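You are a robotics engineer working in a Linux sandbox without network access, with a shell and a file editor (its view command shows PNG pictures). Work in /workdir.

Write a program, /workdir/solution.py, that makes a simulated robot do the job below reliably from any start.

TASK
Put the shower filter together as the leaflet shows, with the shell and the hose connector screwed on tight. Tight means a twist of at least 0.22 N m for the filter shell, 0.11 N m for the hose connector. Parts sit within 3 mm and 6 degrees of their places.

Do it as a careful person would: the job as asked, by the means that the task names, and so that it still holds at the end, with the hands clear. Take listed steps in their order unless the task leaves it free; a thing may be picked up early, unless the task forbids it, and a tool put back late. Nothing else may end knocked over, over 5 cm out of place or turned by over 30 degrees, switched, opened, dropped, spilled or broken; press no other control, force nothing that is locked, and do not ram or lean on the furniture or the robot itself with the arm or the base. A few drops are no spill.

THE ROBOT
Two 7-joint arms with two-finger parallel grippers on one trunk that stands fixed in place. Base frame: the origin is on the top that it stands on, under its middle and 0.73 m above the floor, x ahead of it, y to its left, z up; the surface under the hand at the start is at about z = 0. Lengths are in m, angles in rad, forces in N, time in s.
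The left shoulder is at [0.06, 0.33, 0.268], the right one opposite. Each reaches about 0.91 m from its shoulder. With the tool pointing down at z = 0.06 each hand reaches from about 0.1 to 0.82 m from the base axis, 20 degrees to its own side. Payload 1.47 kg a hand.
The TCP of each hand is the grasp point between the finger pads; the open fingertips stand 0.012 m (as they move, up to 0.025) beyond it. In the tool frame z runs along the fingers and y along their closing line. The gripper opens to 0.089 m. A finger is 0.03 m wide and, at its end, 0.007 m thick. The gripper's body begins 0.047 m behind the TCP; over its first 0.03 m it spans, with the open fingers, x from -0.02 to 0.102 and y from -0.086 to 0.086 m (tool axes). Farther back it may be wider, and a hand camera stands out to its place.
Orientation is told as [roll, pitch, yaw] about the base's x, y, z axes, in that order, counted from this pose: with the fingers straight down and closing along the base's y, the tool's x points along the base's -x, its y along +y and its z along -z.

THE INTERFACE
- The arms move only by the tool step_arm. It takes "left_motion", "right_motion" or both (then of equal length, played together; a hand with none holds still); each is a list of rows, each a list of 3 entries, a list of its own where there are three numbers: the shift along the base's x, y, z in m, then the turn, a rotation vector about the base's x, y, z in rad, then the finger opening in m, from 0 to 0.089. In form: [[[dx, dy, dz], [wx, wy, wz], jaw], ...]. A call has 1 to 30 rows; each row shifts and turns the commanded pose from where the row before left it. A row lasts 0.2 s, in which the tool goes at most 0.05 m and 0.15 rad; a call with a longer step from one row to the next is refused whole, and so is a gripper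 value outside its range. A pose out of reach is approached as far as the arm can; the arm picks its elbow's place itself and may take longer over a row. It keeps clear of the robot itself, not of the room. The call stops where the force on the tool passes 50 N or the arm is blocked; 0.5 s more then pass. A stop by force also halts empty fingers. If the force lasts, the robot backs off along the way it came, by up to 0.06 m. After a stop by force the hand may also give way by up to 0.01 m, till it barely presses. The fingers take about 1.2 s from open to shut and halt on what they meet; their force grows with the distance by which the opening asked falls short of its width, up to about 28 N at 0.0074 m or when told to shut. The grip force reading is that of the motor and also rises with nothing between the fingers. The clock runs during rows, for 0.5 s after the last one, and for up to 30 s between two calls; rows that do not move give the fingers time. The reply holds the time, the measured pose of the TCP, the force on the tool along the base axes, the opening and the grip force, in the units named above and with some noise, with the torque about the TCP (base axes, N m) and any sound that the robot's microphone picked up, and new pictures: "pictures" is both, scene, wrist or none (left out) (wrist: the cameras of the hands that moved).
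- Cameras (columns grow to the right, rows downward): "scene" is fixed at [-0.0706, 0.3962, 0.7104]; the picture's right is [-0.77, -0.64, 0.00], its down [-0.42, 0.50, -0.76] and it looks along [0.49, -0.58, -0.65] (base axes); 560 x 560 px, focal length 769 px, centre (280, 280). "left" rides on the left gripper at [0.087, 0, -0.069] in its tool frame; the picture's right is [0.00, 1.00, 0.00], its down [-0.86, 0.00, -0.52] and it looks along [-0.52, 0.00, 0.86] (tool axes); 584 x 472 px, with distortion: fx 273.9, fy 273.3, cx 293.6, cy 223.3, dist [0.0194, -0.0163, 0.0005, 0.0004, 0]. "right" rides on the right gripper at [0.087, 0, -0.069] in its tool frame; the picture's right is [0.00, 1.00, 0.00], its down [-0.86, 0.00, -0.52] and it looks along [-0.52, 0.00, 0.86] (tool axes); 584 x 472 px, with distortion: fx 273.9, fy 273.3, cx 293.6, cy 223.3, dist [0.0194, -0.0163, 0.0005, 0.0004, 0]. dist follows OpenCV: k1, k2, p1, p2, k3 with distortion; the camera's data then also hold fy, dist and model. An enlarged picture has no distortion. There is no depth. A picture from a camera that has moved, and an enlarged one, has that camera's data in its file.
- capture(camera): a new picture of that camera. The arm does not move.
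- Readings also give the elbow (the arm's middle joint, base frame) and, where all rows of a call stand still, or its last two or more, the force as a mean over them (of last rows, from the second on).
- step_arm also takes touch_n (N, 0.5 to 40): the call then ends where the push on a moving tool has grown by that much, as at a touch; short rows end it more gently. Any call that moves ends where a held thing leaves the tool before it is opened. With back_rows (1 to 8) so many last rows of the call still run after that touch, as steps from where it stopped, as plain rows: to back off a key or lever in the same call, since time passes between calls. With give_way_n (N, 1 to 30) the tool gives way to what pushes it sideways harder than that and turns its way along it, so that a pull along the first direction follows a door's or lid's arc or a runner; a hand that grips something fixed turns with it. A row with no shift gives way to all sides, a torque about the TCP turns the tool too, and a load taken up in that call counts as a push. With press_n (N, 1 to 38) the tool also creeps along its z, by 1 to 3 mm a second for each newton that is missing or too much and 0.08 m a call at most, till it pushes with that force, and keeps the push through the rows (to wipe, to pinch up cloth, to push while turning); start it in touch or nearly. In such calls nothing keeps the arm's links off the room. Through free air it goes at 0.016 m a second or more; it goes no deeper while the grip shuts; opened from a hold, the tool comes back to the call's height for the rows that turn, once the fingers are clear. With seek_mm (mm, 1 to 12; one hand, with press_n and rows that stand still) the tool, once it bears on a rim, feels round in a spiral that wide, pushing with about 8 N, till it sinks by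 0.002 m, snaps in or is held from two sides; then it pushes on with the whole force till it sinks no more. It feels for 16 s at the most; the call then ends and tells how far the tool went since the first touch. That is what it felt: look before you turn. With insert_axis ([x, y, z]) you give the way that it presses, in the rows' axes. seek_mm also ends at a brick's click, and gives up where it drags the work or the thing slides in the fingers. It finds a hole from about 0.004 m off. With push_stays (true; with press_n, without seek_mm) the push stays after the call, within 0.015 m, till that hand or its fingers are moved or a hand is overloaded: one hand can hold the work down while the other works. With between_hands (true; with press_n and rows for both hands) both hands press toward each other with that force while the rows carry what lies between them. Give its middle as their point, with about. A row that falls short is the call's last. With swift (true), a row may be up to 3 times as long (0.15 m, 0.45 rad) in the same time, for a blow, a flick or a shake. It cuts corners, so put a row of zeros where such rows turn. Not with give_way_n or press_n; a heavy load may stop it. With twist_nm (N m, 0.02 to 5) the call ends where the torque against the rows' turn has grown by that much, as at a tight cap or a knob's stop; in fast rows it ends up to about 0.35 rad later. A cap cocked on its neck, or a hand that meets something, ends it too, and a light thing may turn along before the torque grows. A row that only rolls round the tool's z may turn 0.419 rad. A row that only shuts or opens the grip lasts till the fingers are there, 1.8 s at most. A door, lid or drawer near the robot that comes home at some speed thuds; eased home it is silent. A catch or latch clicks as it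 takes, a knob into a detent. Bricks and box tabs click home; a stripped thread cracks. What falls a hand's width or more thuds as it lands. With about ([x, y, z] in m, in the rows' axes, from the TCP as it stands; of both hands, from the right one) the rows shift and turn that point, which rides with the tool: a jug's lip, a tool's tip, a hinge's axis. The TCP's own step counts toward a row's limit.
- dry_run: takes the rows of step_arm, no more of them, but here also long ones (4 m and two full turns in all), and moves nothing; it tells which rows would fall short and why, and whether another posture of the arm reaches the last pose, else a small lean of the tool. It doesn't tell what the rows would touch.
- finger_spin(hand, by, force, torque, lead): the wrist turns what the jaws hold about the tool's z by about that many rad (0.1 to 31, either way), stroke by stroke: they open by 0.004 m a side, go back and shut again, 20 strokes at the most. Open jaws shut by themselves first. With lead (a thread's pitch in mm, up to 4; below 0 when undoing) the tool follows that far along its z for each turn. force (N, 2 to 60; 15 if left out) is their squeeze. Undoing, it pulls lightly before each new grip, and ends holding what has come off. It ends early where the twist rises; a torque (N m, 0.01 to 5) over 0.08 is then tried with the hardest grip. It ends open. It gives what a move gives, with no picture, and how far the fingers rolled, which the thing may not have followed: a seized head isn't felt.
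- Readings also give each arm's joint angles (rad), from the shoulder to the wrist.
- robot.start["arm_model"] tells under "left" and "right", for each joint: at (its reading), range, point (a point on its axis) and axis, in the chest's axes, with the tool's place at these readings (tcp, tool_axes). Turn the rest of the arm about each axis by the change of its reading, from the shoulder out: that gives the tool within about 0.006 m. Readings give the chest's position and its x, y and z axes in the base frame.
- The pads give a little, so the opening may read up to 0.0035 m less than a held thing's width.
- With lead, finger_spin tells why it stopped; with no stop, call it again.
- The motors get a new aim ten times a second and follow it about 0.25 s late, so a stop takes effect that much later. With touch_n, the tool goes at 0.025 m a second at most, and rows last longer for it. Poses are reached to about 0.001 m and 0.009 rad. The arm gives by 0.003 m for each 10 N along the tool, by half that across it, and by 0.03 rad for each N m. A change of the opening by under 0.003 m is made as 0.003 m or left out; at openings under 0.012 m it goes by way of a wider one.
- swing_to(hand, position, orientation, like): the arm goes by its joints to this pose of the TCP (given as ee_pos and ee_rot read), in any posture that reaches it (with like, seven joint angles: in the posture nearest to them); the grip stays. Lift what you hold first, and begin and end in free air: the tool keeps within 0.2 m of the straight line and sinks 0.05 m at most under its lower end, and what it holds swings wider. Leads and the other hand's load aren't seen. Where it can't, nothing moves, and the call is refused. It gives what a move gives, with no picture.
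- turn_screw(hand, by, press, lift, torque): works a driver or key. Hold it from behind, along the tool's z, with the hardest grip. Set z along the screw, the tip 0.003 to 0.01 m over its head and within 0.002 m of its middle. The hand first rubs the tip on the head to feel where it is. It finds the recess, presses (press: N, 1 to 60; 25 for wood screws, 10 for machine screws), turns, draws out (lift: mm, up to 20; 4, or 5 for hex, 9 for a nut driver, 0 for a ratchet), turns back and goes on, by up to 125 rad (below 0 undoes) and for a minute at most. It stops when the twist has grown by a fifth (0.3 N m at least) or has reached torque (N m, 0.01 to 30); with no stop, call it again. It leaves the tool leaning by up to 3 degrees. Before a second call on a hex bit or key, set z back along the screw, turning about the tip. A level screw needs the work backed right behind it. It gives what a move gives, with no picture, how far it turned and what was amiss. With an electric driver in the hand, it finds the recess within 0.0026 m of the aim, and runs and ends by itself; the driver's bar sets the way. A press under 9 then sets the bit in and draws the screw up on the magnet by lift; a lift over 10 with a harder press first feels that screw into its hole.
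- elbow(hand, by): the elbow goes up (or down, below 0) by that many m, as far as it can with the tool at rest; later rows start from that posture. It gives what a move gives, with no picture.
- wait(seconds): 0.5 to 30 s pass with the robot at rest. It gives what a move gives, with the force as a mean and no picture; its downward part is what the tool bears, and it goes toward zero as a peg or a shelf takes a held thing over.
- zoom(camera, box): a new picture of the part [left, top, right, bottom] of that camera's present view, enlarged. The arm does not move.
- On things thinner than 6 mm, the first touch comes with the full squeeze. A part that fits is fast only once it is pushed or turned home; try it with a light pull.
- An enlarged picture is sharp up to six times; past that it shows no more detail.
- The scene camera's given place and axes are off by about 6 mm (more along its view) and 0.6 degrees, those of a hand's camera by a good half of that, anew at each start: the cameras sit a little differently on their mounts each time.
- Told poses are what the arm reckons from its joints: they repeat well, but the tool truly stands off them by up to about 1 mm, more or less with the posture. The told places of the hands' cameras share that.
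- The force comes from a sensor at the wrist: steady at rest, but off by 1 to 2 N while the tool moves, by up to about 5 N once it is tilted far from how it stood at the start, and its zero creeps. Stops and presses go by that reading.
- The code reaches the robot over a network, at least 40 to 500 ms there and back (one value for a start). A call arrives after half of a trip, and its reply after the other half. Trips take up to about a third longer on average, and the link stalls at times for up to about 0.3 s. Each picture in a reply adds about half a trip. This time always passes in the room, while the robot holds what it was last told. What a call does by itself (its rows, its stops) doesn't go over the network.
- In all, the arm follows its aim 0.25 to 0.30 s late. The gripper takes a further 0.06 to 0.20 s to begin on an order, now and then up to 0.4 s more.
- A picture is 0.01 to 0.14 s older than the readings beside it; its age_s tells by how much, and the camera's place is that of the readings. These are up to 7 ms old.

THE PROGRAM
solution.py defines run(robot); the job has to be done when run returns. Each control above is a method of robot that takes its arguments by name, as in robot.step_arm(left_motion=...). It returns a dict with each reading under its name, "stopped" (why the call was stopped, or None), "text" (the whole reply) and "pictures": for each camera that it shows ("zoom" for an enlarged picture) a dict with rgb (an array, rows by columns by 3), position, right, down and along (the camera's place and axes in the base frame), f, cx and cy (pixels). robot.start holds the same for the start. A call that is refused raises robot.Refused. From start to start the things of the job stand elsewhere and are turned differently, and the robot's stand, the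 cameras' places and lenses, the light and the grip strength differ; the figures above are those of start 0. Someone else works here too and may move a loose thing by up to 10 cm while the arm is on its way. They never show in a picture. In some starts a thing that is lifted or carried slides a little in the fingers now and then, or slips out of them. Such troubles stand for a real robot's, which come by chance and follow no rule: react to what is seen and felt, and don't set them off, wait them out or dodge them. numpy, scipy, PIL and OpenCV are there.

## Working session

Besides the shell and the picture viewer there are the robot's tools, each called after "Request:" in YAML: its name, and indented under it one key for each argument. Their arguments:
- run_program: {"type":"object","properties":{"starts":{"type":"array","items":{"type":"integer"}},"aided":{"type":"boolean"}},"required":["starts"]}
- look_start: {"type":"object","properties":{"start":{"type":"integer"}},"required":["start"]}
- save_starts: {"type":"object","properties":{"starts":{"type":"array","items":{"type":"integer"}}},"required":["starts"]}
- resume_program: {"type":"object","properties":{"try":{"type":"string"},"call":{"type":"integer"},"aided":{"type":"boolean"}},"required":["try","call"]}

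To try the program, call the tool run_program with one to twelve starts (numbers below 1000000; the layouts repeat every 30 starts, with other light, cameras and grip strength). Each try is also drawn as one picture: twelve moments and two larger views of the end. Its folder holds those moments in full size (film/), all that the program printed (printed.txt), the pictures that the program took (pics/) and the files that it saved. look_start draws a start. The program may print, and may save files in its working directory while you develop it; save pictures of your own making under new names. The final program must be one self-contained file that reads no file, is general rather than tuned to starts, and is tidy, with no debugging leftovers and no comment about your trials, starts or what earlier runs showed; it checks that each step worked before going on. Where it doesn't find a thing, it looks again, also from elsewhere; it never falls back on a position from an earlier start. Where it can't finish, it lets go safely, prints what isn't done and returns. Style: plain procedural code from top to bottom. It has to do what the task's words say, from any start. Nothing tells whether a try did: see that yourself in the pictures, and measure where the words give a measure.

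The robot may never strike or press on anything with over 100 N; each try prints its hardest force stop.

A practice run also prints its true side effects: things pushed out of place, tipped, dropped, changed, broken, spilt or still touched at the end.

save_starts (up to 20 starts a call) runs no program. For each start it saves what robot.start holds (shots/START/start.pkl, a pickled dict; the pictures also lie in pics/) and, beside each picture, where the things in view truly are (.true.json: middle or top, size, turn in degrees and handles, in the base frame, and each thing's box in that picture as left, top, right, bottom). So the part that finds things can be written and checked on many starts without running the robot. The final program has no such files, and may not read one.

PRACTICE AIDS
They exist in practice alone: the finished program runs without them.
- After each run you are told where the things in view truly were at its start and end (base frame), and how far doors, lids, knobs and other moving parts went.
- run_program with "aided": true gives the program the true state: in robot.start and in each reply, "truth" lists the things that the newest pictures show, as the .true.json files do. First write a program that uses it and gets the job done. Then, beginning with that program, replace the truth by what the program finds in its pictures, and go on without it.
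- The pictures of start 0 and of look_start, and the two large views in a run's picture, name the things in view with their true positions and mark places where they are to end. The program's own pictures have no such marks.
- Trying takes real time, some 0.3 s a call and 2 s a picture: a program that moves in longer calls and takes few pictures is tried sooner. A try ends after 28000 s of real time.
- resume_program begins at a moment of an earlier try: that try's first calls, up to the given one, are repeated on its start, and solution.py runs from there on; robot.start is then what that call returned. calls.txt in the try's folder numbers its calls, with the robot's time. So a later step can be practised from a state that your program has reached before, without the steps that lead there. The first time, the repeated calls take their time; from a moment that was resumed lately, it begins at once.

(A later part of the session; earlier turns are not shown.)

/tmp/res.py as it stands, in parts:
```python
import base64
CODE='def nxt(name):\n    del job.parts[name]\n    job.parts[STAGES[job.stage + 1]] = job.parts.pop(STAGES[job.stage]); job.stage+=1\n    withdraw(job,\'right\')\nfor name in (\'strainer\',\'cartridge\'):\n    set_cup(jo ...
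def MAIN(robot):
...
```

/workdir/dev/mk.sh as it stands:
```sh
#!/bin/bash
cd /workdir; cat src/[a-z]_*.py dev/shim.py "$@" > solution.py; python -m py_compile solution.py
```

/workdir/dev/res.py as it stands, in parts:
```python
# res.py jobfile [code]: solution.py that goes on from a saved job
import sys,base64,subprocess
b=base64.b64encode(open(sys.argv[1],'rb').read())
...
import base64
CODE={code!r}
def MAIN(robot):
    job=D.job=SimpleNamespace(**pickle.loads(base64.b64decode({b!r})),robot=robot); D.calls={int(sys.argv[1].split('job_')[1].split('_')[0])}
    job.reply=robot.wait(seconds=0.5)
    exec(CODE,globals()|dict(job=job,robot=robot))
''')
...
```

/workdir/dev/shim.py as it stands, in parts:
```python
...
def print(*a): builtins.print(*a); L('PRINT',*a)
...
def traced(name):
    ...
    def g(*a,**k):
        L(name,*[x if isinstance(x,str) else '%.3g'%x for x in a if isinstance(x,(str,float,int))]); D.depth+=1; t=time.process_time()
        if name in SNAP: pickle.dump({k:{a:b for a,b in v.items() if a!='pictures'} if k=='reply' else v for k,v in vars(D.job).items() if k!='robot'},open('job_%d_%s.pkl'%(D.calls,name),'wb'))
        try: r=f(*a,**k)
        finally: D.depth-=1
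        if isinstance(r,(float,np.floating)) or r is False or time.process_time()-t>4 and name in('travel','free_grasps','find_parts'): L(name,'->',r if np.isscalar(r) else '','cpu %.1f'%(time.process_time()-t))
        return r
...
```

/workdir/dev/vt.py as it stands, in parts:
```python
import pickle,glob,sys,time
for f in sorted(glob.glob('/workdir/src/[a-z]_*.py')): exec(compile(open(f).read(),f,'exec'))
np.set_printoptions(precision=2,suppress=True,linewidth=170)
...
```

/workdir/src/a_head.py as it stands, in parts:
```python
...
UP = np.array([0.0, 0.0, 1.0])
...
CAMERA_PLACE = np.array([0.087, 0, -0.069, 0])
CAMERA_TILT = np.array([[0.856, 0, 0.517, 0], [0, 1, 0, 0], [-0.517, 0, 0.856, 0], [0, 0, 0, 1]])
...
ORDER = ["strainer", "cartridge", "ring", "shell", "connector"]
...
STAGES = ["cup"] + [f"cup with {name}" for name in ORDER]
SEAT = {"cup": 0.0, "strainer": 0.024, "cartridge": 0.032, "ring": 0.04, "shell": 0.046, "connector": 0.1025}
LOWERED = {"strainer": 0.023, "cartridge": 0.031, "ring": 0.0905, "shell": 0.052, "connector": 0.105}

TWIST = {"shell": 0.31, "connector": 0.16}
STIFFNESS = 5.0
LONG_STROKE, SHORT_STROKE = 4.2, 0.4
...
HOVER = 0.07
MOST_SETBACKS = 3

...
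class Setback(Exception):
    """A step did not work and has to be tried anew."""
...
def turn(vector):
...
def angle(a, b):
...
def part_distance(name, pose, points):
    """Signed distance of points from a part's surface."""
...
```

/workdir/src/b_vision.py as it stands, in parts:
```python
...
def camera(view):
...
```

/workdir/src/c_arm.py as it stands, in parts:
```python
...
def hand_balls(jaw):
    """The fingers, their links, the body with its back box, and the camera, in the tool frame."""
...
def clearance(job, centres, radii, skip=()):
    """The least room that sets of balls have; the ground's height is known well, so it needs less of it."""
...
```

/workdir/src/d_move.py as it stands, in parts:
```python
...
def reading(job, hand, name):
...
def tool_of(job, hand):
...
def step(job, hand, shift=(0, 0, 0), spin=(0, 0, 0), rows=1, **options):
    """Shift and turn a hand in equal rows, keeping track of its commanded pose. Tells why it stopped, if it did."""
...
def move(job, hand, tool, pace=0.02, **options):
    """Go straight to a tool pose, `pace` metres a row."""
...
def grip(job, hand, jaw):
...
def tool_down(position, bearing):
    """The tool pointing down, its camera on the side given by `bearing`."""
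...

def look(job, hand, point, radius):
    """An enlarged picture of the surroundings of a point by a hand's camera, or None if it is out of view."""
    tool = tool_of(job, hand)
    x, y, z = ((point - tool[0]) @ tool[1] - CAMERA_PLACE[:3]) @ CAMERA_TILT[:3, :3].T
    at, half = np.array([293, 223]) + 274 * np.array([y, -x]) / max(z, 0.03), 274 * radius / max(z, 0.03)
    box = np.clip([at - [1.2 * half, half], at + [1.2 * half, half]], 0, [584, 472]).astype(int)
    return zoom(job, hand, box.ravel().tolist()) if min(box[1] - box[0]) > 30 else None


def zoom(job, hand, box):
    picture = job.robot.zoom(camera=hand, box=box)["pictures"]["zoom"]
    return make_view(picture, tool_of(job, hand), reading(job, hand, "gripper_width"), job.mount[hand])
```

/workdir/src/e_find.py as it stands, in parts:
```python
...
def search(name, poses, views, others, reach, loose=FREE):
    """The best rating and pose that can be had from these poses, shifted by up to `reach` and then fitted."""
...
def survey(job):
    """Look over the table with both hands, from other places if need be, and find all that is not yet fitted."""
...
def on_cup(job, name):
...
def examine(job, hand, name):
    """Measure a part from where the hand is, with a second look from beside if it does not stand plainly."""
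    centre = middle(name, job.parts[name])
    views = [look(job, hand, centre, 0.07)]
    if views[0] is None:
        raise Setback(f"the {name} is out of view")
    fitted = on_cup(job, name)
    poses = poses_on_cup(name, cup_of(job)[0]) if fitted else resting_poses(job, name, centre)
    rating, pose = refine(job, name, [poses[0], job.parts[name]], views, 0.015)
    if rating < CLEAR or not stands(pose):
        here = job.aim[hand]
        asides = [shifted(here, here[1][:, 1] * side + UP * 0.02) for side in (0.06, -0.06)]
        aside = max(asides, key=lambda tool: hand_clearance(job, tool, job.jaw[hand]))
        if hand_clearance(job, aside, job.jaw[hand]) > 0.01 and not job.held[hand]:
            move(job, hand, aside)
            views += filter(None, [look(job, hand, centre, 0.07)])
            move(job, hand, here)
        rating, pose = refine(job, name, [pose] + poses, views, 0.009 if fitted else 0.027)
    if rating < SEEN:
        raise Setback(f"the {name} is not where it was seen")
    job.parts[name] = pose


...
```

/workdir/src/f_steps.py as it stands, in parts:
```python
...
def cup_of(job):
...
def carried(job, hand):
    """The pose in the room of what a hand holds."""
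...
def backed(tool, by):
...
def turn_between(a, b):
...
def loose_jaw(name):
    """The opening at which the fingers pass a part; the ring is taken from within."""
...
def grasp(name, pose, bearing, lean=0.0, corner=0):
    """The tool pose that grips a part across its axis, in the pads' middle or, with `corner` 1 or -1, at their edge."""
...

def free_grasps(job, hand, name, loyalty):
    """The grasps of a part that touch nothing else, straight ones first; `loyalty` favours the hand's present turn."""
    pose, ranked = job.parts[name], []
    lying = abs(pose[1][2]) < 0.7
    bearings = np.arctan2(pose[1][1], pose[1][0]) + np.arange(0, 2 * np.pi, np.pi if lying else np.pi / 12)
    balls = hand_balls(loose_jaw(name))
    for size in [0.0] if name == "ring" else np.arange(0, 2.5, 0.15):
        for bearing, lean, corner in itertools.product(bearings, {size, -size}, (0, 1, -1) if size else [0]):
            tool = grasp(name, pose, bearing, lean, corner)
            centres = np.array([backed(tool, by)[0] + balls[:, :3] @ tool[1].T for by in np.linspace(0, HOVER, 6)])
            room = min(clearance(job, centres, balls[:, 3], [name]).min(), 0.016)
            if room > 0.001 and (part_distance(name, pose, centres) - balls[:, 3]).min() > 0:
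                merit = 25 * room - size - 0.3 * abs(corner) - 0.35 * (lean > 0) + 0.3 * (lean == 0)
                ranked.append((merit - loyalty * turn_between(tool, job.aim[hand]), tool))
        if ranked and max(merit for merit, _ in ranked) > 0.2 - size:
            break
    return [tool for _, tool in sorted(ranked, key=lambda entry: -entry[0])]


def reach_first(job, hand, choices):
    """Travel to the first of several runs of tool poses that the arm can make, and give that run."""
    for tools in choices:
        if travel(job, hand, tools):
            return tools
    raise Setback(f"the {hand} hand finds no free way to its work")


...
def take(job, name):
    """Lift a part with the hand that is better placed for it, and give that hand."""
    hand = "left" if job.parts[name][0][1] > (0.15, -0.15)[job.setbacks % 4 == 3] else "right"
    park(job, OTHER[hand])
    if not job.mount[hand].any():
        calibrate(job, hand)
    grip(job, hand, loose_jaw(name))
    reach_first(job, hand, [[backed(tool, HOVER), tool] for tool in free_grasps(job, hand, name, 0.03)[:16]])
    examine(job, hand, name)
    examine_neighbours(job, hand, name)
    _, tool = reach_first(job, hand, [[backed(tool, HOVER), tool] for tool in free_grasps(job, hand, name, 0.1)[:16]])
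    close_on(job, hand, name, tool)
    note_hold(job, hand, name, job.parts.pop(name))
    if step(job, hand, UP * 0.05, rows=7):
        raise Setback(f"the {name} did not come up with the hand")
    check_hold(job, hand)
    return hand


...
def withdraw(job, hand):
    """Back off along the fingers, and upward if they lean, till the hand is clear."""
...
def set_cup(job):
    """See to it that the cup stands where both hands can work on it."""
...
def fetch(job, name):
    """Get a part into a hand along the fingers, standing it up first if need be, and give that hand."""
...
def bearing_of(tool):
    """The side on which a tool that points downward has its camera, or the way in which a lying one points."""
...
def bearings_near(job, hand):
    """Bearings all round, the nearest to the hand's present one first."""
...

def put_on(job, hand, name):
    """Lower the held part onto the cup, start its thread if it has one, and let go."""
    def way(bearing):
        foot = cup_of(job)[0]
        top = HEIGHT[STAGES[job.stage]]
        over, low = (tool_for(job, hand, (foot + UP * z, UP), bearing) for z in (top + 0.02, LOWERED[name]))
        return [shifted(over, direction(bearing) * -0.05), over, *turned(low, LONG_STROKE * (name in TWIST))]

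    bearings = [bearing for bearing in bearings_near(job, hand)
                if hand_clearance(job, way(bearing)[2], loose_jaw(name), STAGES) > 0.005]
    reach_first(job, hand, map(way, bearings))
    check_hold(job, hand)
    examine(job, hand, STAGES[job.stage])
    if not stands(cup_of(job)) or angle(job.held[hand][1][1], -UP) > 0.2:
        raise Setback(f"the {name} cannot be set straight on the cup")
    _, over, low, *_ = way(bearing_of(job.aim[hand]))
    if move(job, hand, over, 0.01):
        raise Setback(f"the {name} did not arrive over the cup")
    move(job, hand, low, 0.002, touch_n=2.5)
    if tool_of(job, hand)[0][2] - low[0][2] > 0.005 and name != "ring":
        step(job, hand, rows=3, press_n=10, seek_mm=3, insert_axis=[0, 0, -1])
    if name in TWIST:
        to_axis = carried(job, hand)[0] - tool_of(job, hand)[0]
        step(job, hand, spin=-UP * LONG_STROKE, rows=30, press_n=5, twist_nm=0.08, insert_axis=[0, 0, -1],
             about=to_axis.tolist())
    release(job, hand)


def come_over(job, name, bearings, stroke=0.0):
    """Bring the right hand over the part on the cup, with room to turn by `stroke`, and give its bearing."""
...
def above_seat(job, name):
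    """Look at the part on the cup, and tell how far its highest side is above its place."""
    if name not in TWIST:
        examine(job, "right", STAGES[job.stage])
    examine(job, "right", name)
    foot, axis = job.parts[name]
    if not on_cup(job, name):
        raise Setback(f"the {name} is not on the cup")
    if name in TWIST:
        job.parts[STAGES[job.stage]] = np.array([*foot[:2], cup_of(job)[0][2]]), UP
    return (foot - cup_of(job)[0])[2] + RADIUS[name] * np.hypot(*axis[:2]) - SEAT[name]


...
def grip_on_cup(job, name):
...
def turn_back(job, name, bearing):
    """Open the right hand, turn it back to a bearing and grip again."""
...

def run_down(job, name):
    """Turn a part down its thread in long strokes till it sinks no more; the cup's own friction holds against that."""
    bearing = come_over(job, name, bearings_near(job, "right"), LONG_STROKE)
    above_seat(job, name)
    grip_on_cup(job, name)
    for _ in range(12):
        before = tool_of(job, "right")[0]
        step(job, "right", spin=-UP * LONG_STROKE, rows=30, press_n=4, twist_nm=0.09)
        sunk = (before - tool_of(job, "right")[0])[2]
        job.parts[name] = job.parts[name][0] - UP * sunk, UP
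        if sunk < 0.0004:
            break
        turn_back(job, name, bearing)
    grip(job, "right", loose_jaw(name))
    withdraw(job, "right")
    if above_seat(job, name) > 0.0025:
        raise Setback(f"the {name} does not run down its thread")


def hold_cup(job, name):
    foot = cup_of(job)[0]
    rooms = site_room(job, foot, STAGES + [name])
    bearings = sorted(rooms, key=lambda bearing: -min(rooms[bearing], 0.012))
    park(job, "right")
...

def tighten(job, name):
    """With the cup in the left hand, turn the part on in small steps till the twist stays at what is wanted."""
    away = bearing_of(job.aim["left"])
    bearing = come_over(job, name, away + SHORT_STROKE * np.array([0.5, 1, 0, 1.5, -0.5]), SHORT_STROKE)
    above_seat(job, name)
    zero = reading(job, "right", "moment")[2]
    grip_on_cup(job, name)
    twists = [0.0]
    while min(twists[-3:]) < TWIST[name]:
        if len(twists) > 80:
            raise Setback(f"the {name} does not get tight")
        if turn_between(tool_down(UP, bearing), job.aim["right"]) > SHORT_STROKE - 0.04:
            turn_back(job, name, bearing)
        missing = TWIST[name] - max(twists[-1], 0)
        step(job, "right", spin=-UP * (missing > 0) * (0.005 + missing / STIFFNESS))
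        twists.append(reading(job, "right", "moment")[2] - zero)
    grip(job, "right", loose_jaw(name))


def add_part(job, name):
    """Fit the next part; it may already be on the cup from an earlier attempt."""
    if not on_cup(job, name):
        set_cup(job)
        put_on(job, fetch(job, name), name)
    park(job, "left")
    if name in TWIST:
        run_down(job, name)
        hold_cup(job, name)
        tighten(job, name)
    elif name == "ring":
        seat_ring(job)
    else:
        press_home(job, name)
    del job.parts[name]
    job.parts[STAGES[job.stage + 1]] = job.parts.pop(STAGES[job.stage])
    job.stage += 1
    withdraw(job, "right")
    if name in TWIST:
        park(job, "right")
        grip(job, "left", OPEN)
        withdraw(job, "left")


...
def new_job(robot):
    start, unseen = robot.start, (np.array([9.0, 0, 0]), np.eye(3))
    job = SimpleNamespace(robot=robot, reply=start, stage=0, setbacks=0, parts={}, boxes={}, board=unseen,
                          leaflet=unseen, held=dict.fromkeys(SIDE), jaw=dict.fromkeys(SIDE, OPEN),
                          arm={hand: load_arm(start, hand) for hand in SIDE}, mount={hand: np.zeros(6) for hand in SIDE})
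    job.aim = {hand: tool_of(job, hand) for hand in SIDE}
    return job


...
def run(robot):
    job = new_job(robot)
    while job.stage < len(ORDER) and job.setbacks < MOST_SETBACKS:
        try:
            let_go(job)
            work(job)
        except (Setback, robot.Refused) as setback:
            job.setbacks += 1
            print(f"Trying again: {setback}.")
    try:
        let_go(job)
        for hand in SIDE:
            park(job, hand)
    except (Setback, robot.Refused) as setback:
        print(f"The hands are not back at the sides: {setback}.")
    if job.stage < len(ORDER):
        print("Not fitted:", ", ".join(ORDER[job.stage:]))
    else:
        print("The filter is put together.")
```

```bash
cd /workdir && cat > dev/ed.py <<'E'
def sub(f,*pairs):
    f='/workdir/src/'+f+'.py'; s=open(f).read()
    for a,b in zip(pairs[::2],pairs[1::2]):
        assert s.count(a)==1,(s.count(a),a)
        s=s.replace(a,b)
    open(f,'w').write(s)
def func(f,name,new):
    import re
    f='/workdir/src/'+f+'.py'; s=open(f).read()
    i=s.index('def '+name+'('); m=re.search(r'\n\n\n|\n*\Z',s[i:])
    s=s[:i]+new.strip('\n')+s[i+m.start():] if new else s[:i]+s[i+m.end():]
    open(f,'w').write(s)
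E
python - <<'E'
exec(open('dev/ed.py').read())
sub('a_head','''LOWERED = {"strainer": 0.023, "cartridge": 0.031, "ring": 0.0905, "shell": 0.052, "connector": 0.105}
''','''ENTERED = {"strainer": 0.052, "cartridge": 0.052, "ring": 0.1, "shell": 0.06, "connector": 0.112}
LOWERED = {"strainer": 0.02, "cartridge": 0.028, "ring": 0.0905, "shell": 0.051, "connector": 0.103}
''','TWIST = {"shell": 0.31, "connector": 0.16}','TIGHT = {"shell": 0.22, "connector": 0.11}\nTWIST = {"shell": 0.38, "connector": 0.22}','MOST_SETBACKS = 3','MOST_SETBACKS = 5')
func('d_move','look','''
def look(job, hand, point, radius):
    """An enlarged picture of the surroundings of a point by a hand's camera."""
    tool = tool_of(job, hand)
    x, y, z = ((point - tool[0]) @ tool[1] - CAMERA_PLACE[:3]) @ CAMERA_TILT[:3, :3].T
    at, half = np.array([293, 223]) + 274 * np.array([y, -x]) / max(z, 0.03), 274 * radius / max(z, 0.03)
    box = np.clip([at - [1.2 * half, half], at + [1.2 * half, half]], 0, [584, 472]).astype(int)
    if min(box[1] - box[0]) < 30:
        raise Setback(f"the {hand} camera does not have its work in view")
    return zoom(job, hand, box.ravel().tolist())
''')
sub('e_find','''    if views[0] is None:
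        raise Setback(f"the {name} is out of view")
''','','views += filter(None, [look(job, hand, centre, 0.07)])','views.append(look(job, hand, centre, 0.07))')
func('f_steps','free_grasps','''
def free_grasps(job, hand, name, loyalty):
    """Ways to a grasp of a part that touch nothing else, straight ones first; `loyalty` favours the present turn."""
    pose, ranked = job.parts[name], []
    lying = abs(pose[1][2]) < 0.7
    bearings = np.arctan2(pose[1][1], pose[1][0]) + np.arange(0, 2 * np.pi, np.pi if lying else np.pi / 12)
    balls = hand_balls(loose_jaw(name))
    sizes = [0.0] if name == "ring" else np.arange(0, 2.5, 0.15)
    for size in sizes:
        for bearing, lean, corner in itertools.product(bearings, {size, -size}, (0, 1, -1) if size else [0]):
            tool = grasp(name, pose, bearing, lean, corner)
            centres = np.array([backed(tool, by)[0] + balls[:, :3] @ tool[1].T for by in np.linspace(0, HOVER, 6)])
            room = min(clearance(job, centres, balls[:, 3], [name]).min(), 0.016)
            if room > 0.001 and (part_distance(name, pose, centres) - balls[:, 3]).min() > 0:
                merit = 25 * room - size - 0.3 * abs(corner) - 0.35 * (lean > 0) + 0.3 * (lean == 0)
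                ranked.append((merit - loyalty * turn_between(tool, job.aim[hand]), [backed(tool, HOVER), tool]))
        ranked.sort(key=lambda entry: entry[0])
        while ranked and (ranked[-1][0] > 0.2 - size or size == sizes[-1]):
            yield ranked.pop()[1]
''')
sub('f_steps','    for tools in choices:\n','    for tools in itertools.islice(choices, 120):\n',
'reach_first(job, hand, [[backed(tool, HOVER), tool] for tool in free_grasps(job, hand, name, 0.03)[:16]])','reach_first(job, hand, free_grasps(job, hand, name, 0.03))',
'reach_first(job, hand, [[backed(tool, HOVER), tool] for tool in free_grasps(job, hand, name, 0.1)[:16]])','reach_first(job, hand, free_grasps(job, hand, name, 0.1))',
'job.setbacks % 4 == 3','job.setbacks % 3 == 2',
'''    move(job, hand, low, 0.002, touch_n=2.5)
    if tool_of(job, hand)[0][2] - low[0][2] > 0.005 and name != "ring":
        step(job, hand, rows=3, press_n=10, seek_mm=3, insert_axis=[0, 0, -1])
''','''    if not move(job, hand, low, 0.002, touch_n=2.5):
        examine(job, hand, STAGES[job.stage])
    for spiral in (3, 4, 6):
        if (carried(job, hand)[0] - cup_of(job)[0])[2] > ENTERED[name] and name != "ring":
            step(job, hand, rows=3, press_n=10, seek_mm=spiral, insert_axis=[0, 0, -1])
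    if not entered(job, name, carried(job, hand)):
        raise Setback(f"the {name} does not go onto the cup")
''','''def put_on(job, hand, name):''','''def entered(job, name, pose):
    """Whether a part has found its way into or onto the cup, and only has to go down."""
    offset = pose[0] - cup_of(job)[0]
    return np.hypot(*offset[:2]) < 0.009 and 0.015 < offset[2] < ENTERED[name]


def put_on(job, hand, name):''',
'''    if not on_cup(job, name):
        set_cup(job)
        put_on(job, fetch(job, name), name)
''','''    if not on_cup(job, name):
        set_cup(job)
    if not entered(job, name, job.parts[name]):
        put_on(job, fetch(job, name), name)
''')
func('f_steps','run_down','''
def run_down(job, name):
    """Turn a part down its thread in long strokes till it sinks no more; the cup's own friction holds against that."""
    bearing = come_over(job, name, bearings_near(job, "right"), LONG_STROKE)
    left = above_seat(job, name)
    grip_on_cup(job, name)
    for _ in range(10):
        before = tool_of(job, "right")[0]
        step(job, "right", spin=-UP * LONG_STROKE, rows=30, press_n=4, twist_nm=0.09)
        sunk = (before - tool_of(job, "right")[0])[2]
        left -= sunk
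        if sunk < 0.0004 and left < 0.004:
            break
        if sunk < 0.0002 and not job.reply["stopped"]:
            step(job, "right", rows=3, press_n=8, seek_mm=4)
            job.parts[name] = job.parts[name][0] + (tool_of(job, "right")[0] - before) * [1, 1, 0], UP
        job.parts[name] = job.parts[name][0] - UP * sunk, UP
        turn_back(job, name, bearing)
    grip(job, "right", loose_jaw(name))
    withdraw(job, "right")
    if above_seat(job, name) > 0.0035:
        raise Setback(f"the {name} does not run down its thread")
''')
func('f_steps','tighten','''
def tighten(job, name):
    """With the cup in the left hand, turn the part on in small steps till the twist stays well over what is asked."""
    away = bearing_of(job.aim["left"])
    bearing = come_over(job, name, away + SHORT_STROKE * np.array([0.5, 1, 0, 1.5, -0.5]), SHORT_STROKE)
    above_seat(job, name)
    zero = reading(job, "right", "moment")[2]
    grip_on_cup(job, name)
    twists, reached = [0.0, 0.0], 0.0
    while reached < TWIST[name] and len(twists) < 70:
        if turn_between(tool_down(UP, bearing), job.aim["right"]) > SHORT_STROKE - 0.04:
            turn_back(job, name, bearing)
        missing = TWIST[name] - max(twists[-1], 0)
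        step(job, "right", spin=-UP * (missing > 0) * (0.012 + missing / STIFFNESS))
        twists.append(reading(job, "right", "moment")[2] - zero)
        reached = max(reached, np.median(twists[-3:]))
    grip(job, "right", loose_jaw(name))
    if reached < 1.25 * TIGHT[name]:
        raise Setback(f"the {name} does not get tight")
    print(f"The {name} is tightened with {reached:.2f} N m.")
''')
sub('a_head','STIFFNESS = 5.0','STIFFNESS = 7.0')
sub('f_steps','''        add_part(job, name)


def run''','''        add_part(job, name)
    survey(job)
    if angle(cup_of(job)[1], UP) > 0.4:
        set_cup(job)
    job.done = True


def run''','stage=0, setbacks=0,','stage=0, setbacks=0, done=False,','while job.stage < len(ORDER) and job.setbacks','while not job.done and job.setbacks')
s=open('dev/res.py').read()
s=s.replace("SimpleNamespace(**pickle.loads(base64.b64decode({b!r})),robot=robot)","SimpleNamespace(**dict(dict(done=False),**pickle.loads(base64.b64decode({b!r}))),robot=robot)")
open('dev/res.py','w').write(s)
E
dev/mk.sh
```

```text
(no output)
```

Request:
run_program:
  starts: [0,3,4,5,6,7,8,9,10,11,12,13]
  aided: true

```text
start 0: the program ran to its end; ended at 1400 s after 702 calls; force stops 0; side effects: none; picture: runs/033_start0/film.png
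truly, at the start (base frame, m): filter cup middle [0.338, 0.105, 0.033], turned 127.0 degrees; strainer middle [0.197, -0.094, 0.035], turned 89.0 degrees; pleated cartridge middle [0.41, -0.116, 0.039], turned 171.0 degrees; sealing ring middle [0.236, -0.28, 0.02], turned -95.0 degrees; filter shell middle [0.429, -0.207, 0.045], turned 177.0 degrees; hose connector middle [0.487, -0.005, 0.013], turned 124.0 degrees; shower filter leaflet middle [0.6, -0.173, 0.133], turned -90.0 degrees; teal work board middle [0.302, -0.16, 0.009], turned -95.0 degrees; face cloth middle [0.462, 0.393, 0.018], its own corners [[0.519, 0.395, 0.003], [0.496, 0.291, 0.018], [0.442, 0.271, 0.029], [0.519, 0.509, 0.003]], 29% lying open
truly, at the end (base frame, m): filter cup middle [0.278, 0.002, 0.038], turned -19.0 degrees; strainer middle [0.277, 0.002, 0.059], turned -62.0 degrees; pleated cartridge middle [0.277, 0.001, 0.072], turned 19.0 degrees; sealing ring middle [0.277, 0.002, 0.053], turned 113.0 degrees; filter shell middle [0.278, 0.002, 0.09], turned 21.0 degrees; hose connector middle [0.365, -0.067, 0.023], turned 115.0 degrees; face cloth middle [0.462, 0.393, 0.018], its own corners [[0.519, 0.395, 0.003], [0.496, 0.291, 0.018], [0.442, 0.271, 0.029], [0.519, 0.509, 0.003]], 29% lying open
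The shell is tightened with 0.45 N m.
Trying again: the connector cannot be gripped straight.
Trying again: the connector cannot be gripped straight.
Trying again: the connector cannot be gripped straight.
Trying again: the connector cannot be gripped straight.
Trying again: the connector cannot be gripped straight.
Not fitted: connector

start 3: the program ran to its end; ended at 931 s after 421 calls; force stops 0; side effects: none; picture: runs/033_start3/film.png
truly, at the start (base frame, m): filter cup middle [0.318, 0.032, 0.038], turned 3.0 degrees; strainer middle [0.17, 0.157, 0.035], turned 68.0 degrees; pleated cartridge middle [0.376, 0.163, 0.039], turned -25.0 degrees; sealing ring middle [0.245, -0.05, 0.02], turned -91.0 degrees; filter shell middle [0.374, -0.13, 0.045], turned -80.0 degrees; hose connector middle [0.437, 0.1, 0.028], turned -144.0 degrees; shower filter leaflet middle [0.587, 0.127, 0.133], turned -86.0 degrees; teal work board middle [0.303, 0.074, 0.009], turned -91.0 degrees
truly, at the end (base frame, m): filter cup middle [0.32, 0.034, 0.038], turned 83.0 degrees; pleated cartridge middle [0.321, 0.034, 0.071], turned 54.0 degrees; sealing ring middle [0.32, 0.034, 0.053], turned -12.0 degrees; filter shell middle [0.32, 0.034, 0.09], turned 126.0 degrees; hose connector middle [0.32, 0.034, 0.13], turned 164.0 degrees; face cloth middle [0.462, 0.593, 0.018], its own corners [[0.52, 0.595, 0.003], [0.496, 0.491, 0.018], [0.442, 0.471, 0.029], [0.519, 0.709, 0.003]], 29% lying open
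The shell is tightened with 0.43 N m.
The connector is tightened with 0.26 N m.
The filter is put together.

start 4: the program ran to its end; ended at 946 s after 405 calls; force stops 0; side effects: none; picture: runs/033_start4/film.png
truly, at the start (base frame, m): filter cup middle [0.322, 0.019, 0.038], turned 75.0 degrees; strainer middle [0.278, 0.204, 0.035], turned 157.0 degrees; pleated cartridge middle [0.412, -0.081, 0.039], turned 155.0 degrees; sealing ring middle [0.263, -0.14, 0.02], turned -90.0 degrees; filter shell middle [0.418, -0.159, 0.045], turned 170.0 degrees; hose connector middle [0.452, -0.019, 0.028], turned -162.0 degrees; shower filter leaflet middle [0.593, 0.001, 0.133], turned -89.0 degrees; teal work board middle [0.318, -0.014, 0.009], turned -90.0 degrees
truly, at the end (base frame, m): filter cup middle [0.318, 0.018, 0.038], turned 38.0 degrees; strainer middle [0.319, 0.018, 0.059], turned 126.0 degrees; pleated cartridge middle [0.319, 0.017, 0.071], turned 115.0 degrees; sealing ring middle [0.317, 0.018, 0.053], turned -133.0 degrees; filter shell middle [0.318, 0.018, 0.09], turned 81.0 degrees; hose connector middle [0.318, 0.018, 0.13], turned -85.0 degrees; face cloth middle [0.462, 0.543, 0.018], its own corners [[0.52, 0.545, 0.003], [0.496, 0.441, 0.018], [0.442, 0.421, 0.029], [0.519, 0.659, 0.003]], 29% lying open
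Trying again: the fingers did not close on the strainer.
The shell is tightened with 0.40 N m.
The connector is tightened with 0.29 N m.
The filter is put together.

start 5: the program did not end by itself; ended at 35 s after 13 calls; force stops 0; side effects: none; picture: runs/033_start5/film.png
truly, at the start (base frame, m): filter cup middle [0.24, 0.066, 0.038], turned 100.0 degrees; strainer middle [0.146, 0.12, 0.035], turned -85.0 degrees; pleated cartridge middle [0.359, 0.252, 0.039], turned -65.0 degrees; sealing ring middle [0.224, -0.037, 0.02], turned -89.0 degrees; filter shell middle [0.39, -0.125, 0.045], turned 103.0 degrees; hose connector middle [0.387, 0.191, 0.028], turned -3.0 degrees; face cloth middle [0.412, 0.593, 0.018], its own corners [[0.47, 0.595, 0.003], [0.446, 0.491, 0.018], [0.392, 0.471, 0.029], [0.469, 0.709, 0.003]], 29% lying open; shower filter leaflet middle [0.544, 0.032, 0.133], turned -91.0 degrees; teal work board middle [0.278, 0.089, 0.009], turned -89.0 degrees
truly, at the end (base frame, m): filter cup middle [0.24, 0.066, 0.038], turned 100.0 degrees; strainer middle [0.146, 0.12, 0.035], turned -85.0 degrees; pleated cartridge middle [0.359, 0.252, 0.039], turned -65.0 degrees; sealing ring middle [0.224, -0.037, 0.02], turned -89.0 degrees; filter shell middle [0.39, -0.125, 0.045], turned 103.0 degrees; hose connector middle [0.387, 0.191, 0.028], turned -3.0 degrees; face cloth middle [0.412, 0.593, 0.018], its own corners [[0.47, 0.595, 0.003], [0.446, 0.491, 0.018], [0.392, 0.471, 0.029], [0.469, 0.709, 0.003]], 29% lying open; shower filter leaflet middle [0.544, 0.032, 0.133], turned -91.0 degrees

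start 6: the program ran to its end; ended at 790 s after 369 calls; force stops 0; side effects: none; picture: runs/033_start6/film.png
truly, at the start (base frame, m): filter cup middle [0.307, -0.005, 0.038], turned 101.0 degrees; strainer middle [0.198, -0.002, 0.035], turned -31.0 degrees; pleated cartridge middle [0.391, -0.071, 0.039], turned 171.0 degrees; sealing ring middle [0.219, -0.172, 0.02], turned -95.0 degrees; filter shell middle [0.387, -0.256, 0.045], turned -39.0 degrees; hose connector middle [0.392, -0.134, 0.028], turned 94.0 degrees; teal work board middle [0.285, -0.052, 0.009], turned -95.0 degrees; shower filter leaflet middle [0.594, -0.004, 0.133], turned -89.0 degrees
truly, at the end (base frame, m): filter cup middle [0.312, -0.003, 0.038], turned -61.0 degrees; strainer middle [0.311, -0.004, 0.059], turned 166.0 degrees; pleated cartridge middle [0.311, -0.003, 0.071], turned 9.0 degrees; sealing ring middle [0.312, -0.003, 0.053], turned 105.0 degrees; filter shell middle [0.312, -0.003, 0.09], turned 110.0 degrees; hose connector middle [0.312, -0.003, 0.13], turned 179.0 degrees; face cloth middle [0.462, 0.493, 0.018], its own corners [[0.52, 0.495, 0.003], [0.496, 0.391, 0.018], [0.442, 0.371, 0.029], [0.519, 0.609, 0.003]], 29% lying open
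The shell is tightened with 0.48 N m.
Trying again: the fingers did not close on the connector.
The connector is tightened with 0.26 N m.
The filter is put together.

start 7: the program ran to its end; ended at 847 s after 374 calls; force stops 0; side effects: none; picture: runs/033_start7/film.png
truly, at the start (base frame, m): filter cup middle [0.308, -0.118, 0.038], turned -101.0 degrees; strainer middle [0.178, -0.022, 0.035], turned -125.0 degrees; pleated cartridge middle [0.368, 0.115, 0.039], turned 124.0 degrees; sealing ring middle [0.255, -0.213, 0.02], turned -86.0 degrees; filter shell middle [0.388, -0.284, 0.045], turned 75.0 degrees; hose connector middle [0.403, -0.052, 0.028], turned 79.0 degrees; shower filter leaflet middle [0.592, -0.122, 0.133], turned -90.0 degrees; teal work board middle [0.302, -0.084, 0.009], turned -86.0 degrees
truly, at the end (base frame, m): filter cup middle [0.314, -0.123, 0.038], turned -26.0 degrees; strainer middle [0.314, -0.122, 0.059], turned -49.0 degrees; pleated cartridge middle [0.314, -0.122, 0.071], turned -162.0 degrees; sealing ring middle [0.314, -0.123, 0.053], turned -9.0 degrees; filter shell middle [0.314, -0.123, 0.09], turned -166.0 degrees; hose connector middle [0.314, -0.123, 0.13], turned 28.0 degrees; face cloth middle [0.462, 0.443, 0.018], its own corners [[0.519, 0.445, 0.003], [0.496, 0.342, 0.018], [0.442, 0.321, 0.029], [0.519, 0.56, 0.003]], 29% lying open
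The shell is tightened with 0.48 N m.
Trying again: the left arm cannot go the way planned.
The connector is tightened with 0.22 N m.
The filter is put together.

start 8: the program ran to its end; ended at 827 s after 389 calls; force stops 0; side effects: none; picture: runs/033_start8/film.png
truly, at the start (base frame, m): filter cup middle [0.277, -0.148, 0.038], turned 131.0 degrees; strainer middle [0.239, 0.086, 0.035], turned 17.0 degrees; pleated cartridge middle [0.407, -0.124, 0.039], turned -110.0 degrees; sealing ring middle [0.243, -0.252, 0.02], turned -91.0 degrees; filter shell middle [0.358, -0.007, 0.045], turned 32.0 degrees; hose connector middle [0.377, -0.198, 0.028], turned -5.0 degrees; shower filter leaflet middle [0.59, -0.094, 0.133], turned -91.0 degrees; teal work board middle [0.3, -0.128, 0.009], turned -91.0 degrees
truly, at the end (base frame, m): filter cup middle [0.28, -0.146, 0.038], turned 50.0 degrees; strainer middle [0.28, -0.146, 0.059], turned -65.0 degrees; pleated cartridge middle [0.279, -0.146, 0.071], turned 178.0 degrees; sealing ring middle [0.281, -0.145, 0.053], turned -174.0 degrees; filter shell middle [0.28, -0.146, 0.091], turned -50.0 degrees; hose connector middle [0.28, -0.146, 0.13], turned -73.0 degrees; face cloth middle [0.462, 0.443, 0.018], its own corners [[0.519, 0.445, 0.003], [0.496, 0.342, 0.018], [0.442, 0.321, 0.029], [0.519, 0.56, 0.003]], 29% lying open
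Trying again: the fingers did not close on the strainer.
Trying again: the fingers did not close on the cartridge.
The shell is tightened with 0.47 N m.
The connector is tightened with 0.22 N m.
The filter is put together.

start 9: the program ran to its end; ended at 741 s after 352 calls; force stops 0; side effects: none; picture: runs/033_start9/film.png
truly, at the start (base frame, m): filter cup middle [0.239, -0.026, 0.038], turned -53.0 degrees; strainer middle [0.166, 0.149, 0.035], turned 130.0 degrees; pleated cartridge middle [0.385, 0.083, 0.039], turned 104.0 degrees; sealing ring middle [0.207, -0.13, 0.02], turned -87.0 degrees; filter shell middle [0.31, -0.135, 0.045], turned 100.0 degrees; hose connector middle [0.382, -0.015, 0.028], turned 51.0 degrees; shower filter leaflet middle [0.544, 0.013, 0.133], turned -91.0 degrees; teal work board middle [0.255, -0.002, 0.009], turned -87.0 degrees
truly, at the end (base frame, m): filter cup middle [0.24, -0.024, 0.038], turned 6.0 degrees; pleated cartridge middle [0.24, -0.024, 0.071], turned 165.0 degrees; sealing ring middle [0.24, -0.024, 0.053], turned -29.0 degrees; filter shell middle [0.24, -0.024, 0.09], turned -162.0 degrees; hose connector middle [0.24, -0.024, 0.13], turned -148.0 degrees; face cloth middle [0.412, 0.543, 0.018], its own corners [[0.469, 0.545, 0.003], [0.446, 0.442, 0.018], [0.392, 0.421, 0.029], [0.469, 0.66, 0.003]], 29% lying open
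The shell is tightened with 0.39 N m.
The connector is tightened with 0.26 N m.
The filter is put together.

start 10: the program ran to its end; ended at 951 s after 360 calls; force stops 0; side effects: none; picture: runs/033_start10/film.png
truly, at the start (base frame, m): filter cup middle [0.281, -0.043, 0.038], turned 111.0 degrees; strainer middle [0.28, 0.229, 0.035], turned 81.0 degrees; pleated cartridge middle [0.443, 0.196, 0.039], turned -101.0 degrees; sealing ring middle [0.269, -0.132, 0.02], turned -89.0 degrees; filter shell middle [0.399, -0.103, 0.045], turned -117.0 degrees; hose connector middle [0.386, 0.052, 0.028], turned 65.0 degrees; shower filter leaflet middle [0.596, -0.022, 0.133], turned -90.0 degrees; teal work board middle [0.322, -0.006, 0.009], turned -89.0 degrees; face cloth middle [0.462, 0.543, 0.018], its own corners [[0.52, 0.545, 0.003], [0.496, 0.441, 0.018], [0.442, 0.421, 0.029], [0.519, 0.659, 0.003]], 29% lying open
truly, at the end (base frame, m): filter cup middle [0.273, -0.051, 0.038], turned 37.0 degrees; strainer middle [0.274, -0.052, 0.059], turned 6.0 degrees; pleated cartridge middle [0.273, -0.052, 0.071], turned -175.0 degrees; sealing ring middle [0.273, -0.052, 0.053], turned -161.0 degrees; filter shell middle [0.273, -0.051, 0.09], turned 120.0 degrees; hose connector middle [0.273, -0.051, 0.13], turned -124.0 degrees; face cloth middle [0.462, 0.543, 0.018], its own corners [[0.52, 0.545, 0.003], [0.496, 0.441, 0.018], [0.442, 0.421, 0.029], [0.519, 0.659, 0.003]], 29% lying open
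The shell is tightened with 0.41 N m.
The connector is tightened with 0.24 N m.
The filter is put together.

start 11: the program ran to its end; ended at 1003 s after 433 calls; force stops 0; side effects: none; picture: runs/033_start11/film.png
truly, at the start (base frame, m): filter cup middle [0.277, 0.087, 0.038], turned -154.0 degrees; strainer middle [0.158, 0.183, 0.035], turned 135.0 degrees; pleated cartridge middle [0.379, 0.207, 0.039], turned 151.0 degrees; sealing ring middle [0.204, -0.077, 0.02], turned -91.0 degrees; filter shell middle [0.329, -0.158, 0.045], turned 87.0 degrees; hose connector middle [0.332, -0.086, 0.028], turned 37.0 degrees; shower filter leaflet middle [0.538, 0.001, 0.133], turned -89.0 degrees; teal work board middle [0.262, 0.046, 0.009], turned -91.0 degrees
truly, at the end (base frame, m): filter cup middle [0.293, 0.031, 0.038], turned -170.0 degrees; strainer middle [0.294, 0.032, 0.059], turned 138.0 degrees; pleated cartridge middle [0.294, 0.032, 0.071], turned 153.0 degrees; sealing ring middle [0.293, 0.032, 0.053], turned -89.0 degrees; filter shell middle [0.293, 0.031, 0.09], turned 175.0 degrees; hose connector middle [0.293, 0.031, 0.13], turned 98.0 degrees; face cloth middle [0.412, 0.543, 0.018], its own corners [[0.47, 0.545, 0.003], [0.446, 0.441, 0.018], [0.392, 0.421, 0.029], [0.469, 0.659, 0.003]], 29% lying open
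The shell is tightened with 0.45 N m.
The connector is tightened with 0.22 N m.
The filter is put together.

start 12: the program ran to its end; ended at 514 s after 237 calls; force stops 0; side effects: none; picture: runs/033_start12/film.png
truly, at the start (base frame, m): filter cup middle [0.375, -0.319, 0.028], turned 33.0 degrees; strainer middle [0.204, -0.002, 0.035], turned -15.0 degrees; pleated cartridge middle [0.444, 0.075, 0.039], turned -97.0 degrees; sealing ring middle [0.257, -0.169, 0.02], turned -91.0 degrees; filter shell middle [0.365, -0.188, 0.045], turned -43.0 degrees; hose connector middle [0.363, -0.037, 0.028], turned -168.0 degrees; shower filter leaflet middle [0.59, -0.05, 0.133], turned -90.0 degrees; teal work board middle [0.314, -0.045, 0.009], turned -91.0 degrees
truly, at the end (base frame, m): filter cup middle [0.3, 0.052, 0.038], turned 20.0 degrees; pleated cartridge middle [0.3, 0.053, 0.071], turned -101.0 degrees; sealing ring middle [0.257, -0.169, 0.02], turned -91.0 degrees; filter shell middle [0.365, -0.188, 0.045], turned -43.0 degrees; hose connector middle [0.363, -0.037, 0.028], turned -168.0 degrees; face cloth middle [0.462, 0.493, 0.018], its own corners [[0.519, 0.495, 0.003], [0.496, 0.392, 0.018], [0.442, 0.371, 0.029], [0.519, 0.61, 0.003]], 29% lying open
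Trying again: the ring is not in the hand as it should be.
Trying again: the right hand finds no free way to its work.
Trying again: the ring is not in the hand as it should be.
Trying again: the ring is not in the hand as it should be.
Trying again: the ring is not in the hand as it should be.
Not fitted: ring, shell, connector

start 13: the program ran to its end; ended at 1022 s after 462 calls; force stops 0; side effects: none; picture: runs/033_start13/film.png
truly, at the start (base frame, m): filter cup middle [0.29, 0.002, 0.038], turned 46.0 degrees; strainer middle [0.245, 0.184, 0.035], turned -159.0 degrees; pleated cartridge middle [0.451, -0.106, 0.039], turned 10.0 degrees; sealing ring middle [0.265, -0.125, 0.02], turned -90.0 degrees; filter shell middle [0.351, -0.203, 0.045], turned -151.0 degrees; hose connector middle [0.429, -0.004, 0.028], turned 36.0 degrees; shower filter leaflet middle [0.599, -0.009, 0.133], turned -90.0 degrees; teal work board middle [0.32, 0.0, 0.009], turned -90.0 degrees
truly, at the end (base frame, m): filter cup middle [0.267, 0.048, 0.038], turned -73.0 degrees; strainer middle [0.267, 0.047, 0.059], turned 83.0 degrees; pleated cartridge middle [0.267, 0.047, 0.071], turned -105.0 degrees; sealing ring middle [0.267, 0.048, 0.053], turned 134.0 degrees; filter shell middle [0.267, 0.048, 0.09], turned 159.0 degrees; hose connector middle [0.267, 0.048, 0.13], turned -113.0 degrees; face cloth middle [0.462, 0.543, 0.018], its own corners [[0.52, 0.545, 0.003], [0.496, 0.441, 0.018], [0.442, 0.421, 0.029], [0.519, 0.659, 0.003]], 29% lying open
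Trying again: the cartridge is not where it was seen.
Trying again: the fingers did not close on the cartridge.
Trying again: the left arm was stopped on its way.
Trying again: the cartridge is not where it was seen.
The shell is tightened with 0.42 N m.
The connector is tightened with 0.26 N m.
The filter is put together.
```

```bash
cd /workdir; cat runs/033_start5/log.txt | cut -c1-140 | tail -8; tail -3 runs/033_start5/calls.txt; cat runs/033_start5/printed.txt; ls -la --time-style=full-iso runs/033_start*/printed.txt | awk '{print $7,$9}' | cut -c1-8,19- | tr '\n' ' '; a=$(grep -m1 "add_part ring" runs/033_start12/log.txt | awk '{print $1}'); W=170 dev/lg 033_start12 $a $((a+45)) | sed 's/cpu.*//' | uniq -c -f2 | cut -c5-
```

```text
  12  12  FOUND cup [242.1 69.5 10.0] tilt 0.0 err[2.1 3.4 0.0] t0
  12  12  FOUND cartridge [356.7 253.2 10.6] tilt 2.5 err[-1.4 0.4 0.5] t0
  12  12  FOUND ring [222.6 -32.7 16.8] tilt 0.3 err[-1.4 4.3 -0.2] t0
  12  12  FOUND strainer [148.9 123.1 10.0] tilt 1.0 err[3.3 3.0 0.0] t0
  12  12  FOUND connector [386.1 192.7 10.4] tilt 1.7 err[-0.4 1.5 -0.1] t0
  12  12 calibrate right
  12  12  travel left
  13  35   .swing l  [329.8 519.5 329.6] [0.00 0.00 -2.54] F[0.0 -0.6 -0.4] M[0.10 0.00 0.01] w88.8 g0
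11 12.5 s zoom
12 12.6 s zoom
13 35.0 s swing_to
13:10:05 runs/033_start0/printed.txt 13:05:45 runs/033_start10/printed.txt 13:07:35 runs/033_start11/printed.txt 12:46:30 runs/033_start12/printed.txt 13:08:15 runs/033_start13/printed.txt 13:05:47 runs/033_start3/printed.txt 13:06:17 runs/033_start4/printed.txt 12:30:08 runs/033_start5/printed.txt 13:00:34 runs/033_start6/printed.txt 13:02:40 runs/033_start7/printed.txt 13:03:46 runs/033_start8/printed.txt 13:00:39 runs/033_start9/printed.txt   1  103 207 add_part ring
  1  103 207 take ring
  1  107 212 SEE ring 0.83 1 [256.7 -169.2 23.5] tilt 0.2 err[-0.3 -0.2 6.5] t0
  1  110 217 SEE ring 0.84 2 [256.5 -169.0 23.9] tilt 0.4 err[-0.5 0.0 6.9] t0
  1  111 217 SEE shell 0.65 1 [372.3 -191.3 10.0] tilt 0.0 err[7.3 -3.3 -0.5] t0
  1  113 223 .step_ r touch=4 [256.9 -168.7 50.4] [-0.01 0.01 -0.53] F[0.0 0.2 0.5] M[-0.03 0.00 0.01] w20.5 g0 ring[257 -169 20] y-91 t0 cup[300 52 38] y20 t0
  1  118 229 HELD ring 0.02 [259.7 -170.8 73.9] tilt 19.5 err[3.5 -2.4 56.8] t0 d[-3.7 -0.0 -0.3] was [256.5 -169.0 73.7] tilt 0.4 err[-0.5 0.1 56.7] t0
  1  118 229 PRINT Trying again: the ring is not in the hand as it should be.
  1  118 229 let_go
  1  121 236 set_down right
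  1  123 245 .step_ r touch=2.5 [268.3 -67.5 34.7] [-0.52] F[-0.1 0.4 0.7] M[-0.08 -0.01 0.01] w34.6 g0 ring[257 -169 20] y-91 t0 cup[300 52 38] y20 t0
  1  125 248 survey
  1  133 258 find_parts
  1  133 258 find_parts -> 
  1  133 258 FOUND shell [363.7 -187.9 10.4] tilt 0.7 err[-1.2 0.5 -0.1] t0
  1  133 258 FOUND cup with cartridge [298.1 48.5 10.6] tilt 1.6 err[-2.1 -2.8 0.6] t0
  1  133 258 FOUND ring [252.7 -167.7 17.3] tilt 1.1 err[-4.2 1.3 0.3] t0
  1  133 258 FOUND connector [362.9 -34.8 10.6] tilt 2.2 err[-0.7 2.3 0.0] t0
  1  133 258 add_part ring
  1  133 258 take ring
  1  137 285 SEE ring 0.61 1 [252.0 -170.6 15.1] tilt 6.1 err[-4.7 -1.7 -1.9] t0
  1  140 290 SEE ring 0.61 2 [252.8 -170.6 16.2] tilt 5.0 err[-4.0 -1.7 -0.8] t0
  1  141 290 SEE shell 0.00 1 [365.6 -188.8 10.0] tilt 0.0 err[0.6 -0.8 -0.5] t0
  1  141 290 PRINT Trying again: the right hand finds no free way to its work.
  1  141 290 let_go
  1  145 296 survey
```

```bash
cd /workdir && free -m; cat /sys/fs/cgroup/memory.max /sys/fs/cgroup/memory.peak /sys/fs/cgroup/memory.events 2>/dev/null; dmesg 2>/dev/null | tail -3; W=130 dev/lg 033_start12 0 62 | grep -v "step_\|swing\|travel"; grep -h MOUNT runs/033*/log.txt
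```

```text
               total        used        free      shared  buff/cache   available
Mem:            3984         293        3777          13          76        3691
Swap:              0           0           0
 0 0 let_go
 4 4 survey
 12 14 find_parts
 12 14 find_parts -> cpu 18.4
 12 14 FOUND shell [366.8 -183.5 10.1] tilt 0.3 err[1.7 4.5 -0.4] t0
 12 14 FOUND cartridge [439.8 70.4 11.0] tilt 3.6 err[-3.4 -3.0 1.0] t0
 12 14 FOUND cup [371.3 -325.3 5.4] tilt 14.5 err[-0.4 -0.1 4.5] t0
 12 14 FOUND ring [255.3 -164.7 19.1] tilt 4.5 err[-1.5 4.2 2.0] t0
 12 14 FOUND strainer [200.3 -5.4 10.1] tilt 1.2 err[-3.4 -3.0 0.1] t0
 12 14 FOUND connector [369.8 -37.7 15.2] tilt 20.5 err[3.4 4.3 3.5] t0
 12 14 calibrate right
 15 39 SEE ring 0.84 1 [260.5 -171.5 23.3] tilt 3.6 err[3.5 -2.7 6.3] t0
 17 43 SEE ring 0.82 1 [260.0 -167.1 24.4] tilt 1.2 err[3.1 1.8 7.4] t0
 19 46 SEE ring 0.85 1 [258.2 -165.6 24.0] tilt 1.3 err[1.2 3.5 7.0] t0
 21 49 SEE ring 0.58 1 [255.3 -171.0 18.6] tilt 5.6 err[-1.4 -1.9 1.5] t0
 23 52 SEE ring 0.67 1 [252.9 -173.2 19.1] tilt 5.6 err[-4.1 -3.9 2.1] t0
 25 54 SEE ring 0.84 1 [252.8 -170.7 24.1] tilt 1.1 err[-4.3 -1.7 7.1] t0
 25 54 MOUNT [1.2 2.3 3.8 0.3 5.3 5.9]
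 25 54 add_part strainer
 25 54 take cup
 28 60 SEE cup 0.77 1 [376.9 -319.5 0.0] tilt 0.0 err[1.9 -0.5 0.0] t0
 29 60 SEE shell 0.00 1 [368.3 -184.9 10.0] tilt 0.0 err[3.3 3.1 -0.5] t0
 34 71 HELD cup 0.68 [375.1 -318.5 55.2] tilt 0.1 err[0.1 0.5 6.2] t0 d[1.9 0.1 -6.1] was [376.9 -319.1 49.1] tilt 0.0 err[1.9 -0.
 34 71 set_down right
 42 88 SEE cup 0.80 1 [301.3 50.2 10.0] tilt 0.0 err[1.3 -1.8 0.0] t0
 42 88 take strainer
 45 94 SEE strainer 0.68 1 [205.9 -3.3 10.0] tilt 0.0 err[1.9 -1.3 0.0] t0
 46 94 SEE cup 0.73 1 [305.6 53.0 10.0] tilt 0.0 err[5.6 1.0 0.0] t0
 51 106 HELD strainer 0.43 [204.3 -2.9 63.3] tilt 3.1 err[1.6 -1.4 3.3] t0 d[1.5 -0.2 -3.7] was [205.7 -3.5 59.6] tilt 0.0 err[1.7
 51 106 put_on right strainer
 54 111 HELD strainer 0.61 [347.8 27.5 86.1] tilt 1.7 err[0.1 -0.1 6.1] t1 d[1.6 -0.4 -0.2] was [349.4 27.0 86.0] tilt 0.1 err[2.4
 55 111 SEE cup 0.52 1 [305.5 54.6 14.4] tilt 10.4 err[1.0 0.4 4.0] t0
 55 111 SEE cup 0.79 1 [299.5 51.6 10.0] tilt 0.0 err[-0.5 -0.4 -0.0] t0
 59 126 press_home strainer
 61 127 SEE cup 0.51 1 [301.3 50.6 10.0] tilt 0.0 err[1.3 -1.4 0.0] t0
 62 127 SEE strainer 0.54 1 [300.4 52.1 40.2] tilt 0.5 err[0.3 0.2 6.2] t0
  25  55 MOUNT [-2.7 -3.5 -0.2 5.5 0.1 -4.6]
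 431 895   MOUNT [-2.1 4.2 -5.5 -3.5 -0.4 -7.9]
  25  65 MOUNT [-0.7 1.7 -0.5 0.8 0.9 4.1]
  39  96   MOUNT [3.2 -1.5 1.7 0.0 2.4 1.4]
  33  52 MOUNT [-2.1 -1.3 0.9 4.4 4.6 4.4]
  60 110   MOUNT [0.8 1.0 -1.3 -2.0 0.6 -0.4]
  25  54 MOUNT [1.2 2.3 3.8 0.3 5.3 5.9]
  25  53 MOUNT [-0.6 3.6 1.0 -0.8 2.4 -3.1]
  38  79   MOUNT [-0.9 0.2 0.7 1.6 6.6 0.9]
  25  38 MOUNT [-0.6 2.2 1.5 -0.9 0.5 -4.0]
  38  61   MOUNT [2.1 -2.3 -1.6 3.2 6.8 -2.3]
  25  39 MOUNT [2.2 -3.4 -7.0 -0.6 5.1 -2.4]
  38  63   MOUNT [-0.9 0.7 -0.5 -1.8 -1.8 -3.4]
  26  56 MOUNT [-2.9 -2.7 4.5 0.1 -1.5 6.0]
  25  55 MOUNT [0.9 -1.9 -11.8 3.3 1.0 5.6]
  25  33 MOUNT [-0.7 0.3 -4.4 -1.0 1.3 2.1]
 107 193   MOUNT [1.3 4.3 -9.5 -4.3 -2.1 -6.6]
  25  34 MOUNT [-4.3 1.2 3.2 4.0 4.8 -2.9]
```

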